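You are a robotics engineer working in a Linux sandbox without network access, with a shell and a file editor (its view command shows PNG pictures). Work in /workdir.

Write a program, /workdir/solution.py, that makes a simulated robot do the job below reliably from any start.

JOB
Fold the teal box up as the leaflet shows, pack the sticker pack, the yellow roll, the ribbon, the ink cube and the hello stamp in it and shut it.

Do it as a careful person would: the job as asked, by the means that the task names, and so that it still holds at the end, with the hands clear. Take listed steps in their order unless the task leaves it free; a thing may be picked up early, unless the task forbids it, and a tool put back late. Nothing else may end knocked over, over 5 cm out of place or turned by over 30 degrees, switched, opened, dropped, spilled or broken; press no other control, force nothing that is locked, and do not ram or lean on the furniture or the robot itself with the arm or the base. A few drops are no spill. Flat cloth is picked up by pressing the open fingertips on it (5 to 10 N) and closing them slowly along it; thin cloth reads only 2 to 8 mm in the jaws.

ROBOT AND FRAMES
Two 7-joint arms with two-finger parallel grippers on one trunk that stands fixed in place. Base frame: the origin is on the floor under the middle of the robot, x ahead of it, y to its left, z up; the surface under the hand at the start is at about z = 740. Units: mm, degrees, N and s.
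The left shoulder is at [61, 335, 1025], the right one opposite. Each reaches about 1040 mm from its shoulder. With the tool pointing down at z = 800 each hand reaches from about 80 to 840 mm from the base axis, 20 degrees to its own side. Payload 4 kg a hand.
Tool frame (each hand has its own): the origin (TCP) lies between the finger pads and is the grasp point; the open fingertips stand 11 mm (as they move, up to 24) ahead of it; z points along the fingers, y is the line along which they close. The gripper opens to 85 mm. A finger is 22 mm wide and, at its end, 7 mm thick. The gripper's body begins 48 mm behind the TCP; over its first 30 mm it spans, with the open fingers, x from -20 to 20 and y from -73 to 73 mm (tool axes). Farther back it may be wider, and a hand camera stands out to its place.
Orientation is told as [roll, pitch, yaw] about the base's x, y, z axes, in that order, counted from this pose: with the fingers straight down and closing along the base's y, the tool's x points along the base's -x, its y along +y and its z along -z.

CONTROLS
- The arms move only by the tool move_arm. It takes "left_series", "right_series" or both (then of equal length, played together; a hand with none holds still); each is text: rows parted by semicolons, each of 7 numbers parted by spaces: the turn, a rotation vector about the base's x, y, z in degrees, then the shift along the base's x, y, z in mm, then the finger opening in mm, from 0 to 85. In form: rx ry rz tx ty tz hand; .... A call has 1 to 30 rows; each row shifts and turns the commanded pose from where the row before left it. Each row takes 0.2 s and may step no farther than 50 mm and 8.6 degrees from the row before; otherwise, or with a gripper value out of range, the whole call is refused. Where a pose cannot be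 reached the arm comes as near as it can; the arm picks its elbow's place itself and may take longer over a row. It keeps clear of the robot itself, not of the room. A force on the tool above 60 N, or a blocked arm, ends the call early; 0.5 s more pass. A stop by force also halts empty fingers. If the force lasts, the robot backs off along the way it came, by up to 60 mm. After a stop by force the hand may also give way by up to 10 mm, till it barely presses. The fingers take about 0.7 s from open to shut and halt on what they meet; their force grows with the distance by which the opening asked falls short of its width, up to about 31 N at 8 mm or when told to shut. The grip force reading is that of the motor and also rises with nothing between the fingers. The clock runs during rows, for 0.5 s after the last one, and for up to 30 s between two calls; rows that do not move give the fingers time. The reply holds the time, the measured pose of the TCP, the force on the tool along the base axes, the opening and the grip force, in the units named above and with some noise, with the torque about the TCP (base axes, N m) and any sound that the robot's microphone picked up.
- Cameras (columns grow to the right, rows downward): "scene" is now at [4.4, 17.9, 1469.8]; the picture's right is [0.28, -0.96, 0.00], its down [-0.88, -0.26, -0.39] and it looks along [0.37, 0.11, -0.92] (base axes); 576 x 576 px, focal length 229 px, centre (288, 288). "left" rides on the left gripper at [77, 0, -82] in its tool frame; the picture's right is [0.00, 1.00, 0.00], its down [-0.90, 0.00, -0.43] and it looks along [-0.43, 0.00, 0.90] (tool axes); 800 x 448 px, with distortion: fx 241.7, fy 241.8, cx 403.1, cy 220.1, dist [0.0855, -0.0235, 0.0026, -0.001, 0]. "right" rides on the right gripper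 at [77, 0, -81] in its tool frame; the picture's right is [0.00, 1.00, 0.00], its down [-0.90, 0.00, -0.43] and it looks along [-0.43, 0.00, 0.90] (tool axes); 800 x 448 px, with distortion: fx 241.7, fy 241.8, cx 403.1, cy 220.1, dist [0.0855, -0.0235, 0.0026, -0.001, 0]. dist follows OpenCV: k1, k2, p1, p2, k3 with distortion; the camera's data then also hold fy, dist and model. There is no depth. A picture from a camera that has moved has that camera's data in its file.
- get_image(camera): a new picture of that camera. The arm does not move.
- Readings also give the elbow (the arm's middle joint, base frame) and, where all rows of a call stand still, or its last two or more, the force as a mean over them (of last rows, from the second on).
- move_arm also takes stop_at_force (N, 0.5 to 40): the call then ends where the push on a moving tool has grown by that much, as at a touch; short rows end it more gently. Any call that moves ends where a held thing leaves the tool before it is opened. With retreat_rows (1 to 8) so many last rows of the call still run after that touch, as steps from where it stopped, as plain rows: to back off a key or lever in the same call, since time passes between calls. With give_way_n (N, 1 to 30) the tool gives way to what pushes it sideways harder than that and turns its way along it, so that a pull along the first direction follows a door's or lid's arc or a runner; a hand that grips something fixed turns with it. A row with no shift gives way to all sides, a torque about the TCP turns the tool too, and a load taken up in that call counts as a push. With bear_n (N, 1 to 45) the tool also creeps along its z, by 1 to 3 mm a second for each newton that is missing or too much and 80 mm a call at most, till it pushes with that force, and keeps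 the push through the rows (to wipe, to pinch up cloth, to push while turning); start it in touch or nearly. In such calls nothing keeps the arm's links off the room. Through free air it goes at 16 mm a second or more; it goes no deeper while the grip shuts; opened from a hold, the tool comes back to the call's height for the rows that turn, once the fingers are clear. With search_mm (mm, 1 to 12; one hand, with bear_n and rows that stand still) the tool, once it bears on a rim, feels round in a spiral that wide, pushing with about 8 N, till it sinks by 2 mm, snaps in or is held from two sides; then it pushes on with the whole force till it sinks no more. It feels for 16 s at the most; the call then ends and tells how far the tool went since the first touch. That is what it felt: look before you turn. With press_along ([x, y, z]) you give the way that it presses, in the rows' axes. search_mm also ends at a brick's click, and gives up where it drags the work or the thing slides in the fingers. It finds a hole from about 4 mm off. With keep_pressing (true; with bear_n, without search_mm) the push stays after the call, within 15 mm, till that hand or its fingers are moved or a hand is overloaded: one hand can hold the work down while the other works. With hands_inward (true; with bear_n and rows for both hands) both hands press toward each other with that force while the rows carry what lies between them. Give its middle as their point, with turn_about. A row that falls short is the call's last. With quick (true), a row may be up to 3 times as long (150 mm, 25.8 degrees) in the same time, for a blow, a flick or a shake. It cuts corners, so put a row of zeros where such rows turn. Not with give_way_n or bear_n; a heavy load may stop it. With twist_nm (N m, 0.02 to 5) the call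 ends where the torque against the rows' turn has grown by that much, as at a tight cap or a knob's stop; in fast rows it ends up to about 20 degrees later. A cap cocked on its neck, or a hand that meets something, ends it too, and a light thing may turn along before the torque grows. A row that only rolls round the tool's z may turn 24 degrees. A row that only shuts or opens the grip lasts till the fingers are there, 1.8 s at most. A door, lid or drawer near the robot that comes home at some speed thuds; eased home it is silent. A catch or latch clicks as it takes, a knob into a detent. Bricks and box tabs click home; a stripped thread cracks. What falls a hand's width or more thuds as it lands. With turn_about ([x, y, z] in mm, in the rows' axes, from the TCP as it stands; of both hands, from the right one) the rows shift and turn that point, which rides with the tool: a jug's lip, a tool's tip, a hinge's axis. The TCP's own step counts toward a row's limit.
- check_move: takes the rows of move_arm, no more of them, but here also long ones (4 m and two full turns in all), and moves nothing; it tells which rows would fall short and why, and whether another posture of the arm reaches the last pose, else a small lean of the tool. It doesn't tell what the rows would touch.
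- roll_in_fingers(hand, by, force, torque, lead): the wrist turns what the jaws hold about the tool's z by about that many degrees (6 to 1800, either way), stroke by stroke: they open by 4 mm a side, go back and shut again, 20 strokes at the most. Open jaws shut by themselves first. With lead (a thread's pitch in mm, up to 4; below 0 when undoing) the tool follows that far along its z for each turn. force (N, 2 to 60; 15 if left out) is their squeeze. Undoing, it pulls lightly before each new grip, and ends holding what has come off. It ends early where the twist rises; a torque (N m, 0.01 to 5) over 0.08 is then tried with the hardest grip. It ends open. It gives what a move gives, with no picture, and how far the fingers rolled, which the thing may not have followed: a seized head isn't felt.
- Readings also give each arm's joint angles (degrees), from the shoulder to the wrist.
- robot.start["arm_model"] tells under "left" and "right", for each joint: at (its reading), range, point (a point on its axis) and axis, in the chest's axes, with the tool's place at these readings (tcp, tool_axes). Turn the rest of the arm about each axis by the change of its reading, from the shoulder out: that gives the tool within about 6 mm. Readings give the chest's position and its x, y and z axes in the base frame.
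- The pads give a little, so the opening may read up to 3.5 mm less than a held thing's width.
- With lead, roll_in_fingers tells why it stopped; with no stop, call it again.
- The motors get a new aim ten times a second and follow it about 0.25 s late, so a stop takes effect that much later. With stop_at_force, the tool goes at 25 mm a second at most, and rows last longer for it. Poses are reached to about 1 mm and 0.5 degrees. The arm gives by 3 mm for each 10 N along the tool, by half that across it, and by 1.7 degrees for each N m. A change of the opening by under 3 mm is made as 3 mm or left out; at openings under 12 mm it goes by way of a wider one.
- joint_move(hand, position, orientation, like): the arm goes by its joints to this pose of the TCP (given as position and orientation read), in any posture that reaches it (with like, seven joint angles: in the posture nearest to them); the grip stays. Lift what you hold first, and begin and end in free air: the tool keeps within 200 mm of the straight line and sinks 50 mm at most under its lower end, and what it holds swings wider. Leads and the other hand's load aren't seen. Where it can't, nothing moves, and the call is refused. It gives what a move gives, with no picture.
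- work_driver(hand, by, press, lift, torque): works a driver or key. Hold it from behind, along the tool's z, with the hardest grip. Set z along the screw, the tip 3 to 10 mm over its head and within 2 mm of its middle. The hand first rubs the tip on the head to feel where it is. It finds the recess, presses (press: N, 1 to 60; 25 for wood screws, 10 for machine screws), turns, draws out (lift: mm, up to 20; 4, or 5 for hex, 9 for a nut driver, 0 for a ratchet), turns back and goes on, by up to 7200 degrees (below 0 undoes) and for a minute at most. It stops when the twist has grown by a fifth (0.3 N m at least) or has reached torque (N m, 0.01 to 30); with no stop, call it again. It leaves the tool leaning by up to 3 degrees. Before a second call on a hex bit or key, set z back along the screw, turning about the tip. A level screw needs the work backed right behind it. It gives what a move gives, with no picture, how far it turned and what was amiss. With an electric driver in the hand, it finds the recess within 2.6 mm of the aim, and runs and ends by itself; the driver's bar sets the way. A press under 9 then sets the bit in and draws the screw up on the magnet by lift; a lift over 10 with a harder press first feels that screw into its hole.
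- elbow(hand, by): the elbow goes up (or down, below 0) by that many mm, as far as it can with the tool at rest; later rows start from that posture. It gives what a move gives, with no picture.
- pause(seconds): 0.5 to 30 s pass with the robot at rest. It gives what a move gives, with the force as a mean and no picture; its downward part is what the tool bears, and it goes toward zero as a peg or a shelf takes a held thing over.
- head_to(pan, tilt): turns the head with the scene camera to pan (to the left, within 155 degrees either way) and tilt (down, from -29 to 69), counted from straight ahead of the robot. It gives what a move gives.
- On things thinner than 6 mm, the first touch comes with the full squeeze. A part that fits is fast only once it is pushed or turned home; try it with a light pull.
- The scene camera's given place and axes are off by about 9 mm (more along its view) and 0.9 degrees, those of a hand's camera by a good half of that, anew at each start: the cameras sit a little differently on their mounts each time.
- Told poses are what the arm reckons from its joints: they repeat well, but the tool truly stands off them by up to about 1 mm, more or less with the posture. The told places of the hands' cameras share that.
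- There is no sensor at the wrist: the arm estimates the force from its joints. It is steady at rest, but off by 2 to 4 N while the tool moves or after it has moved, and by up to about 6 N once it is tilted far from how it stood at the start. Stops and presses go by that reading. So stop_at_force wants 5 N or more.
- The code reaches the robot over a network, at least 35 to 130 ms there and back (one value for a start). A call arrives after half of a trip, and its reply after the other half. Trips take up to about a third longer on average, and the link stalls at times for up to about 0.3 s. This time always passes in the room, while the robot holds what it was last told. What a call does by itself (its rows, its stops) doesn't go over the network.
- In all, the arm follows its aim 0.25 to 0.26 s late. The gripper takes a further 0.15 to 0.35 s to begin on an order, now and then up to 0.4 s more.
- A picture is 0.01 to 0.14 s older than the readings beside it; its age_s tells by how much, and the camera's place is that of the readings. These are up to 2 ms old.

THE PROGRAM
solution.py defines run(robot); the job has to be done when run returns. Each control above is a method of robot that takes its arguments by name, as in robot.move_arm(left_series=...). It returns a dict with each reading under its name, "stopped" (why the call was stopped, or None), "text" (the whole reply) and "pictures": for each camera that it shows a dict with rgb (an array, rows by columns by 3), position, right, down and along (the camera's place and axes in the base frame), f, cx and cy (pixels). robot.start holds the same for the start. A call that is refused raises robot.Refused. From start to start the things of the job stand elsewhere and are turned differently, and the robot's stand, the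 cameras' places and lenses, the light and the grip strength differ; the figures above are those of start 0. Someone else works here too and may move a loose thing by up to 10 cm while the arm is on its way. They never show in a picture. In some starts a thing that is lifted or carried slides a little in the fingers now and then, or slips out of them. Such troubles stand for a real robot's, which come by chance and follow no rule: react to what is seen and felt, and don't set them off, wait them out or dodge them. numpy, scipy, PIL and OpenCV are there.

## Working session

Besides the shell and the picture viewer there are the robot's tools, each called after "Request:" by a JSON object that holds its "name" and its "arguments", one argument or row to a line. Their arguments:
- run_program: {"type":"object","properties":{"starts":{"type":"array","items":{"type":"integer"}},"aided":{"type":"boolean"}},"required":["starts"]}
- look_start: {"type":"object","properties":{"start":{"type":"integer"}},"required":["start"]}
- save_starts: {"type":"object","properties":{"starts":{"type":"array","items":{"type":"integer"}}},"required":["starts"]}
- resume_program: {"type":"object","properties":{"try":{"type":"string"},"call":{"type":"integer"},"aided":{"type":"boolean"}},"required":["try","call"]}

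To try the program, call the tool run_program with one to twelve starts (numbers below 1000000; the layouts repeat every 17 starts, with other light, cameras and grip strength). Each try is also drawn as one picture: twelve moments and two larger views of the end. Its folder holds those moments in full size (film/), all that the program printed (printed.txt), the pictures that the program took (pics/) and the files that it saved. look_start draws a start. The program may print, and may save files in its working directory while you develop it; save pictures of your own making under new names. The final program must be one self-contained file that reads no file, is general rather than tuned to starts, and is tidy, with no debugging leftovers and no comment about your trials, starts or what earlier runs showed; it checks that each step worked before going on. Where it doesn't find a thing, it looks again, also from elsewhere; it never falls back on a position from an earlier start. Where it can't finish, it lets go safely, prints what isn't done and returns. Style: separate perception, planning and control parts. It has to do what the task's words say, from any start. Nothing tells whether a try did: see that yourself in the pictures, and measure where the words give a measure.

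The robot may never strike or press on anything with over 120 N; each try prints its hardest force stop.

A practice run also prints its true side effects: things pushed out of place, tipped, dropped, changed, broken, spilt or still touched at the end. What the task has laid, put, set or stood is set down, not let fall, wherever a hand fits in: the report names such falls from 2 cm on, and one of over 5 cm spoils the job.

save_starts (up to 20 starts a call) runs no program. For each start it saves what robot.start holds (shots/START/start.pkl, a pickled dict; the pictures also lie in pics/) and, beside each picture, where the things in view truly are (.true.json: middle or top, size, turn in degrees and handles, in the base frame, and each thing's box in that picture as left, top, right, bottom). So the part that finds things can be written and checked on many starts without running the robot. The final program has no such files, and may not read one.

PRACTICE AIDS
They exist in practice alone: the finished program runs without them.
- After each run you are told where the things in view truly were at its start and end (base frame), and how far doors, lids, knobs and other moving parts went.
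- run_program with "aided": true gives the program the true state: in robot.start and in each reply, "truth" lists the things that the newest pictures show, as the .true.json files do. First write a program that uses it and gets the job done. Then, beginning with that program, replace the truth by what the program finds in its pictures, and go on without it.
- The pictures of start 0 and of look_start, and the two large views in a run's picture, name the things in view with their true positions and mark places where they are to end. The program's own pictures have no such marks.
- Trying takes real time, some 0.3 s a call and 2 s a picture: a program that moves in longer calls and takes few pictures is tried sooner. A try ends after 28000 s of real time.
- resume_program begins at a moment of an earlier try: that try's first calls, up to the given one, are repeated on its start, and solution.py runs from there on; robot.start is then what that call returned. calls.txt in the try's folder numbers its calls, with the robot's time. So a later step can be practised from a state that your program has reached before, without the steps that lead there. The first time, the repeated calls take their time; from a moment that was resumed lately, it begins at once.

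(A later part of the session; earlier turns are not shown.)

```bash
cd /workdir; cat dev/steps.py dev/job.py
```

```text
def other(h): return LH if h == RH else RH
def hover(P, z): return (V(P[0][0], P[0][1], z), *P[1:])
def holder(h, u, v, yaw=None, lean=30):
    return tip((u,v,4), (-90 if yaw is None else yaw,0,-lean) if h == RH else (90 if yaw is None else yaw,0,lean))
def hold(c, h, P, force=36):
    c.go(h, hover(P,45), P)
    c.press((h,), force)
def unhold(c, h, z=110):
    c.go(h, (V(*c.at(h)[:2], 35),), step=8)
    c.go(h, (V(*c.at(h)[:2], z),))
class Fold:
    """a panel that lies flat: hinge point, outward direction, length; worked by hand h"""
    def __init__(s, h, hinge, out, length, yaw, along=(0,0,0), lean=0, lean0=0):
        s.h, s.hinge, s.out, s.len, s.yaw, s.along, s.lean, s.lean0 = h, V(*hinge, 0), V(*out, 0), length, yaw, V(*along), lean, lean0
    def at(s, d, z, lean=12, k=0):
        side = s.along/max(np.linalg.norm(s.along), 1e-9)
        l = lean*s.out+(s.lean0+(s.lean-s.lean0)*k)*side
        o = (s.yaw, l[0], l[1])
        P = pad(s.hinge+s.out*d+s.along*k+V(0,0,z), o, -s.out, 60)
        P[0][2] += 11*abs(sind(s.lean0+(s.lean-s.lean0)*k))
        return P
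    def arc(s, a):
        r = s.len-8
        return s.at(r*cosd(a)+2*sind(a), 1.5+r*sind(a)-2*cosd(a), k=min(1, max(0, (a-60)/50)))
def settle(c, h, *wps):
    c.go(h, *wps, STILL, STILL)
    print('settle', h, (c.at(h)-c.pose(h)[0]).round(1))
    c.cmd[h] = (pose_of(c.last, h)[0], c.cmd[h][1])
def crack(c, f, push=16):
    h, n, g = f.h, f.len, other(f.h)
    settle(c, h, f.at(n+6, 12, 6))
    c.go(h, f.at(n+6, -2, 6), f.at(n-4, -2, 6), step=4)
    c.move(**{h: [f.at(n-push, -2, 6), STILL, STILL], g: [c.by(g, *(8*f.out))]}, step=3); c.say(h, 'push')
    def P(a, r, lead): return f.at(r*cosd(a)-lead*sind(a), 0.6+r*sind(a)+lead*cosd(a), 6)
    lead = 1.5-2.5*f.out[0]
    c.go(h, *[P(a, n-push, lead) for a in (0,4,8,12,16,20,24,28,32,36,40)], STILL, STILL, step=3, tag='lift')
    c.go(h, P(30, n-push+4, lead-2), P(22, n-push+5, lead/2-2), P(16, n-push+6, lead/2-3), P(16, n+4, 0), f.at(n+5, 2.5), step=4)
def lift60(c, f):
    h, n, g = f.h, f.len, other(f.h)
    c.go(h, f.at(n-8, 2.5), *[f.at(n*cosd(a)-8, max(2.8, n*sind(a)-7)) for a in (15,20,25,32,40,50,60)], step=5)
    c.move(**{h: [STILL, STILL], g: [c.by(g, *(-8*f.out))]}); c.say(h, '60')
def swing(c, f, top, wait=15):
    h, n = f.h, f.len
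    c.go(h, *[f.arc(a) for a in range(70, top, 8)], f.arc(top), *[STILL]*wait, tag='over')
    c.look(other(h), tag='held')
    c.go(h, *[f.arc(a) for a in range(top-12, 99, -12)], f.at(8, n-5, k=1), f.at(22, n-3, k=1), step=12)
    c.look(other(h), tag='rest')
def shift(c, h, x, y):
    p = c.at(h); o = c.cmd[h][1]; o = (o[0]-c.yaw, *(c.K[:2,:2].T @ o[1:]))
    c.frame(x, y, 0)
    c.go(h, (p, o), STILL, step=20)
    c.go(h, (None, None, 40), STILL)
def finger_points(w=0):
    t = tip_ahead(w)
    return np.array([(x, y*(w/2+7), t-d) for x in (-11, 11) for y in (-1, 1) for d in range(0, 38, 2)]
                    + [(x, y*(w/2+13.5), t-d) for x in (-7.5, 7.5) for y in (-1, 1) for d in range(6, 38, 2)])
class Ear:
    def __init__(s, h, su, sv, o, z=22):
        s.h, s.su, s.sv, s.o, s.z = h, su, sv, o, z
        s.hinge = V(88.5*su, 77.5 if sv > 0 else -79, 0); s.r = 40 if sv > 0 else 35
    def at(s, a, gap=0):
        d = V(-s.su*sind(a), s.sv*cosd(a), 0); n = V(-s.su*cosd(a), -s.sv*sind(a), 0)
        p, o, w = tip(s.hinge+s.r*d+V(0,0,s.z), s.o)
        P = p+finger_points() @ axes(o).T; P = P[P[:, 2] < 45]
        return p-n*(((P-s.hinge) @ n).max()+1.5+gap), o, w
def fold_ear(c, e, top, wait=10):
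    h = e.h
    S = e.at(-32, 6)
    c.go(h, hover(S, 90), S)
    c.go(h, *[e.at(a) for a in range(-20, top, 15)], e.at(top), *[STILL]*wait, tag='ear')
    c.look(other(h), tag='held')
    E = e.at(72, 4)
    c.go(h, *[e.at(a) for a in range(top-15, 75, -15)], E, hover(E, 90))
def chain(a, t, s, off=1.5):
    """(v, z) on the outer face of the inner wall, s from its hinge"""
    e = lambda x: V(cosd(x), sind(x))
    return V(81, 1.5)+45.5*e(a)+7*e(a+t)+s*e(a+2*t)+off*e(a+2*t-90)
def outer(v, z, lean, w=60, u=0): return pad(V(u, v, z), (180, 0, lean), (0, -1, 0), w)
def inner(v, z, lean, w, u=0): return pad(V(u, v, z), (180, 0, lean), (0, 1, 0), w)
def end_of(a, t, push, drop=0):
    e = chain(a, t, 41.5); d = e-V(81, 1.5); d /= np.linalg.norm(d)
    return e-push*d-V(0, drop)
def front_up(c, look=False):
    h, g = LH, RH
    f = Fold(h, (0,126.5), (0,1), 48.5, 180)
    crack(c, f)
    c.go(h, outer(168, 2.5, 12), *[outer(v, z, 12) for v, z in ((165,12), (159,24), (148,39), (135,51))], *[STILL]*2*look, step=5, tag='40')
    if look: c.look(g)
    c.go(h, *[outer(v, z, 12) for v, z in ((118,56), (102,57))], *[STILL]*2, step=8, tag='a')
    if look: c.look(g)
    c.go(h, *[outer(v, z, 12) for v, z in ((86,55), (72,51))], *[STILL]*2, step=8, tag='b')
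    if look: c.look(g)
    c.go(h, *[outer(v, z, 12) for v, z in ((62,46), (58,41))], *[STILL]*6, step=8, tag='c')
    if look: c.look(g)
    c.move(left=[outer(v, z, 12) for v, z in ((69,56), (86,62), (102,65), (119,64), (140,60))], right=[c.by(g, 0, -8, 0)], step=12)
    if look: c.look(g)
def chain3(a, b, c, s, off=1.5):
    e = lambda x: V(cosd(x), sind(x))
    return V(81, 1.5)+45.5*e(a)+7*e(a+b)+s*e(a+b+c)+off*e(a+b+c-90)
def roller(a, b, c, lean, w, s=24, gap=0):
    v, z = chain3(a, b, c, s, 1.5+gap+7*max(0, sind(180-lean-a-b-c)))
    return inner(v, z, lean, w)
def roll(c):
    h, g = LH, RH
    S = roller(40, 30, 2, 20, 48, gap=8)
    c.go(h, (V(*c.at(h)[:2], 125),), hover(S, 125), S)
    c.go(h, *[roller(*k) for k in ((58,38,8,20,48,20), (76,45,10,20,48,20), (90,56,12,20,48,23))], STILL, STILL, step=8, tag='up')
    c.look(g)
    c.go(h, *[roller(*k) for k in ((92,76,15,18,48,28), (90,92,18,12,45,32))], STILL, STILL, step=8, tag='over')
    c.look(g)
    for v, z in ((42, 26), (47, 18), (53, 11), (58, 7)):
        c.go(h, inner(v, z, 0, 83-v), STILL, STILL, step=5, tag='down%d' % z)
    c.look(g)
    for w in (17, 10, 0):
        c.go(h, outer(83, 9, 0, w), *[STILL]*4, step=4, tag='w%d' % w)
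    c.look(g)
    c.go(h, (None, None, 22), STILL, STILL, tip((0, 77.5, 60), (180,0,0), 22))
    settle(c, h, tip((0, 70, 60), (180,0,0)), STILL, STILL)
    c.go(h, tip((0, 70, 38), (180,0,0)), STILL, STILL, step=4, tag='click')
    c.go(h, tip((0, 70, 60), (180,0,0)))
    c.look(g)
def touch(p, n, o, w=0):
    """pose with the fingertips over p, touching the plane through p with the normal n"""
    R = axes(o); n = V(*n); q = V(*p)-R @ V(0, 0, tip_ahead(w))
    return q-n*(((q+finger_points(w) @ R.T)-V(*p)) @ n).min(), o, w
def tray_at(a, push, zc=22):
    n, t = V(0, cosd(a), sind(a)), V(0, -sind(a), cosd(a))
    return touch(V(0, -81, 1.5)+(163.5-push)*n+zc*t, n, (90, 0, 35-a/9))
def free(c, h, z=110):
    """lift a hand off and take its true place as the aim"""
    settle(c, h, (V(*c.at(h)[:2], max(z, c.at(h)[2])),))
def raise_tray(c):
    S = tray_at(0, -8)
    settle(c, LH, hover(S, 100), S)
    c.go(LH, tray_at(0, 7), *[tray_at(a, 7) for a in range(4, 30, 4)], STILL, STILL, step=6, tag='28')
    c.look(RH)
    c.go(LH, *[tray_at(a, 6) for a in range(34, 96, 6)], *[STILL]*20, tag='94')
    c.look(RH)
    c.go(LH, *[tray_at(a, 4) for a in range(86, 55, -6)], tray_at(52, 0), tray_at(50, -25))
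    c.look(RH)
def back_ears(c):
    c.go(RH, (V(*c.at(RH)[:2], 110),))
    fold_ear(c, Ear(RH, 1, -1, (-270, 0, -15)), 168, 15)
    fold_ear(c, Ear(RH, -1, -1, (-270, 15, -15)), 168, 15)
def front_ears(c):
    H = holder(RH, 0, -45, -180)
    c.go(LH, (V(*c.at(LH)[:2], 60),), step=8)
    e = Ear(LH, 1, 1, (180,-10,20))
    c.move(left=[(V(*c.at(LH)[:2], 130),), hover(e.at(-32, 8), 130)], right=[hover(H, 110)])
    settle(c, LH)
    hold(c, RH, H, 30)
    c.look(RH); c.frame()
    fold_ear(c, e, 155, 15)
    fold_ear(c, Ear(LH, -1, 1, (180, 0, 15)), 155, 15)
def front_wall(c):
    c.go(LH, hover(outer(182, 60, 6), 100))
    c.look(RH); c.frame()
    front_up(c, True)
def move_over(c, x, y):
    G = tip((0, 77.5, 22), (180,0,0), 35)
    c.move(left=[hover(G, 85), STILL, STILL, G], right=[(V(*c.at(RH)[:2], 50),), (V(0,-90,120),)])
    c.move(left=[(None, None, 0), STILL, STILL], right=[(V(40,-150,150),)]); c.say(LH)
    shift(c, LH, x, y)
def back_wall(c):
    H = holder(RH, 0, -106, -180, 33)
    c.move(left=[c.by(LH,0,0,60), hover(tray_at(0,-8), 100)], right=[hover(H, 100)])
    hold(c, RH, H, 34)
    c.look(RH); c.frame()
    raise_tray(c)
def near_wing(c):
    near = Fold(LH,(-81,-185),(-1,0),38,90,(0,1,0),15,10)
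    H = holder(RH, 15, -258, -180)
    c.go(RH, (V(*c.at(RH)[:2], 45),), step=8)
    S = near.at(44, 12, 6)
    c.move(right=[hover(H, 50)], left=[(V(-130, 30, 190),), (V(-115,-110,150), S[1]), hover(S, 90)])
    hold(c, RH, H, 38)
    c.look(RH)
    crack(c, near, 17); c.look(RH); lift60(c, near)
    swing(c, near, 178, 25)
def far_wing(c):
    far = Fold(RH,(81,-235),(1,0),38,-270,(0,-5,0),15,8)
    H = tip((-20,-165,4),(0,-10,20))
    c.go(LH, (V(*c.at(LH)[:2], 100),))
    c.go(LH, hover(H, 100))
    hold(c, LH, H, 38)
    c.go(RH, (V(*c.at(RH)[:2], 45),), step=8)
    c.go(RH, (V(*c.at(RH)[:2], 100),), hover(far.at(44, 12, 6), 100))
    c.look(LH)
    crack(c, far, 17); lift60(c, far)
    swing(c, far, 170, 25)
def flap(c):
    f = Fold(RH,(30,-277),(0,-1),39,-180,(1,0,0),10,0)
    c.go(RH, (V(*c.at(RH)[:2], 100),), hover(f.at(45, 12, 6), 100))
    crack(c, f, 17); c.look(LH); lift60(c, f)
    swing(c, f, 174, 25)
    c.go(RH, (V(*c.at(RH)[:2], 100),))
def rim_at(a, down=0, lean=25):
    """closed left fingertips on the front wall's top, the tray tilted by a"""
    v, z = V(-81, 1.5)+160*V(cosd(a), sind(a))+46.5*V(-sind(a), cosd(a))
    return tip((0, v-11*cosd(lean), z-down), (270, 0, lean))
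def lower_tray(c):
    settle(c, LH, hover(rim_at(40, lean=0), 200), rim_at(44, lean=0))
    c.go(LH, *[rim_at(a, lean=25*(1-a/40)) for a in range(40, -1, -5)], rim_at(0, 4), STILL, STILL, step=8, tag='down')
def lid_at(b, a, r=133, gap=0):
    d = V(0, -cosd(b+a), sind(b+a)); n = V(0, -sind(b+a), -cosd(b+a))
    p = V(0, -81-45*cosd(b), 1.5+45*sind(b))+r*d+(1.5+gap)*n
    lean = -10*min(1, (180-b-a)/40)
    o = (-270, 0, lean); R = axes(o)
    if b+a < 90+lean:
        e = V(0, -81-45*cosd(b), 1.5+45*sind(b))+152*d
        p = e+V(0, -1.5-gap, -18)
    f = V(11, 0, tip_ahead(0))
    if R[1, 0] < 0: f[0] *= -1
    return p-R @ f, o, 0
def lid_point(b, a, r, out=1.5):
    d = V(0, -cosd(b+a), sind(b+a)); n = V(0, -sind(b+a), -cosd(b+a))
    return V(0, -81-45*cosd(b), 1.5+45*sind(b))+r*d+out*n
def pusher(b, a, r, lean, gap=0, w=85):
    """open right hand, the back of its front fingertip on the lid"""
    o = (-180, 0, -lean); R = axes(o); t = tip_ahead(w)
    n = V(0, -sind(b+a), -cosd(b+a)); p = lid_point(b, a, r, 1.5+gap)
    s = np.sign(R[1, 1])
    F = np.array([(0, s*w/2, t), (0, s*(w/2+7), t), (0, s*(w/2+13.5), t-6)]) @ R.T
    q = p-F[1]
    return q-n*((q+F-p) @ n).min(), o, w
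def flap_at(a, f, s=27, gap=0):
    e = lid_point(90, a, 151, 0); t = a+f
    p = e+s*V(0, sind(t), cosd(t))+(1.5+gap)*V(0, -cosd(t), sind(t))
    return tip(p+V(0, 11, 0), (270, 0, 0))
def braced(a, gap=0):
    """front fingertip on the lid, rear pad behind the back wall"""
    lean = 90-a+8
    P = pusher(90, a, 85, lean, gap)
    R = axes(P[1]); rear = P[0]+R @ V(0, -np.sign(R[1, 1])*42.5, tip_ahead(85))
    return pusher(90, a, 85+(-82.8-rear[1])/sind(a), lean, gap)
def shut(c):
    S = pusher(38, 0, 140, 38, gap=14)
    settle(c, RH, hover(S, 190), S)
    c.go(RH, *[pusher(b, 0, 142, 38) for b in range(38, 80, 6)], pusher(85, 0, 130, 39), pusher(90, 0, 115, 40), *[pusher(90, a, max(88, 115-1.2*a), 40) for a in range(5, 50, 5)], braced(52), STILL, STILL, step=12, tag='52')
    c.look(LH)
    c.go(LH, rim_at(0, -8), (rim_at(0, -8)[0]+V(0, 45, 0),), step=12)
    c.move(right=[braced(a) for a in range(55, 71, 3)], left=[tip((0, 135, 70), (270,0,0))], step=12)
    settle(c, LH)
    c.look(LH)
    c.go(LH, flap_at(70, 55, 30), *[flap_at(70, f, 29) for f in range(60, 116, 5)], STILL, STILL, step=6, tag='flap')
    c.look(LH)
    for aa in ((72, 74, 76), (78, 80, 82)):
        c.move(right=[braced(a) for a in aa]+[STILL]*2, left=[(V(*flap_at(a, 185-a, 29)[0][:2], max(76, flap_at(a, 185-a, 29)[0][2])),) for a in aa]+[STILL]*2); c.say(LH); c.say(RH)
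        c.look(LH)
    c.go(LH, c.by(LH, 0, 25, 5), c.by(LH, 0, 70, 60), step=8)
    c.look(LH)
    c.go(RH, *[braced(a) for a in (84, 86, 88, 90)], braced(90, -5), *[STILL]*10, step=3, tag='home')
    c.look(LH)
    c.go(RH, c.by(RH, 0, -4, 10), c.by(RH, 0, -8, 35), *[STILL]*10, step=4, tag='off')
    c.look(LH)
    c.go(RH, c.by(RH, 0, -30, 130), *[STILL]*10, step=20, tag='off')
    c.look(LH, RH)
    c.robot.pause(seconds=20)
    c.look(RH)
```

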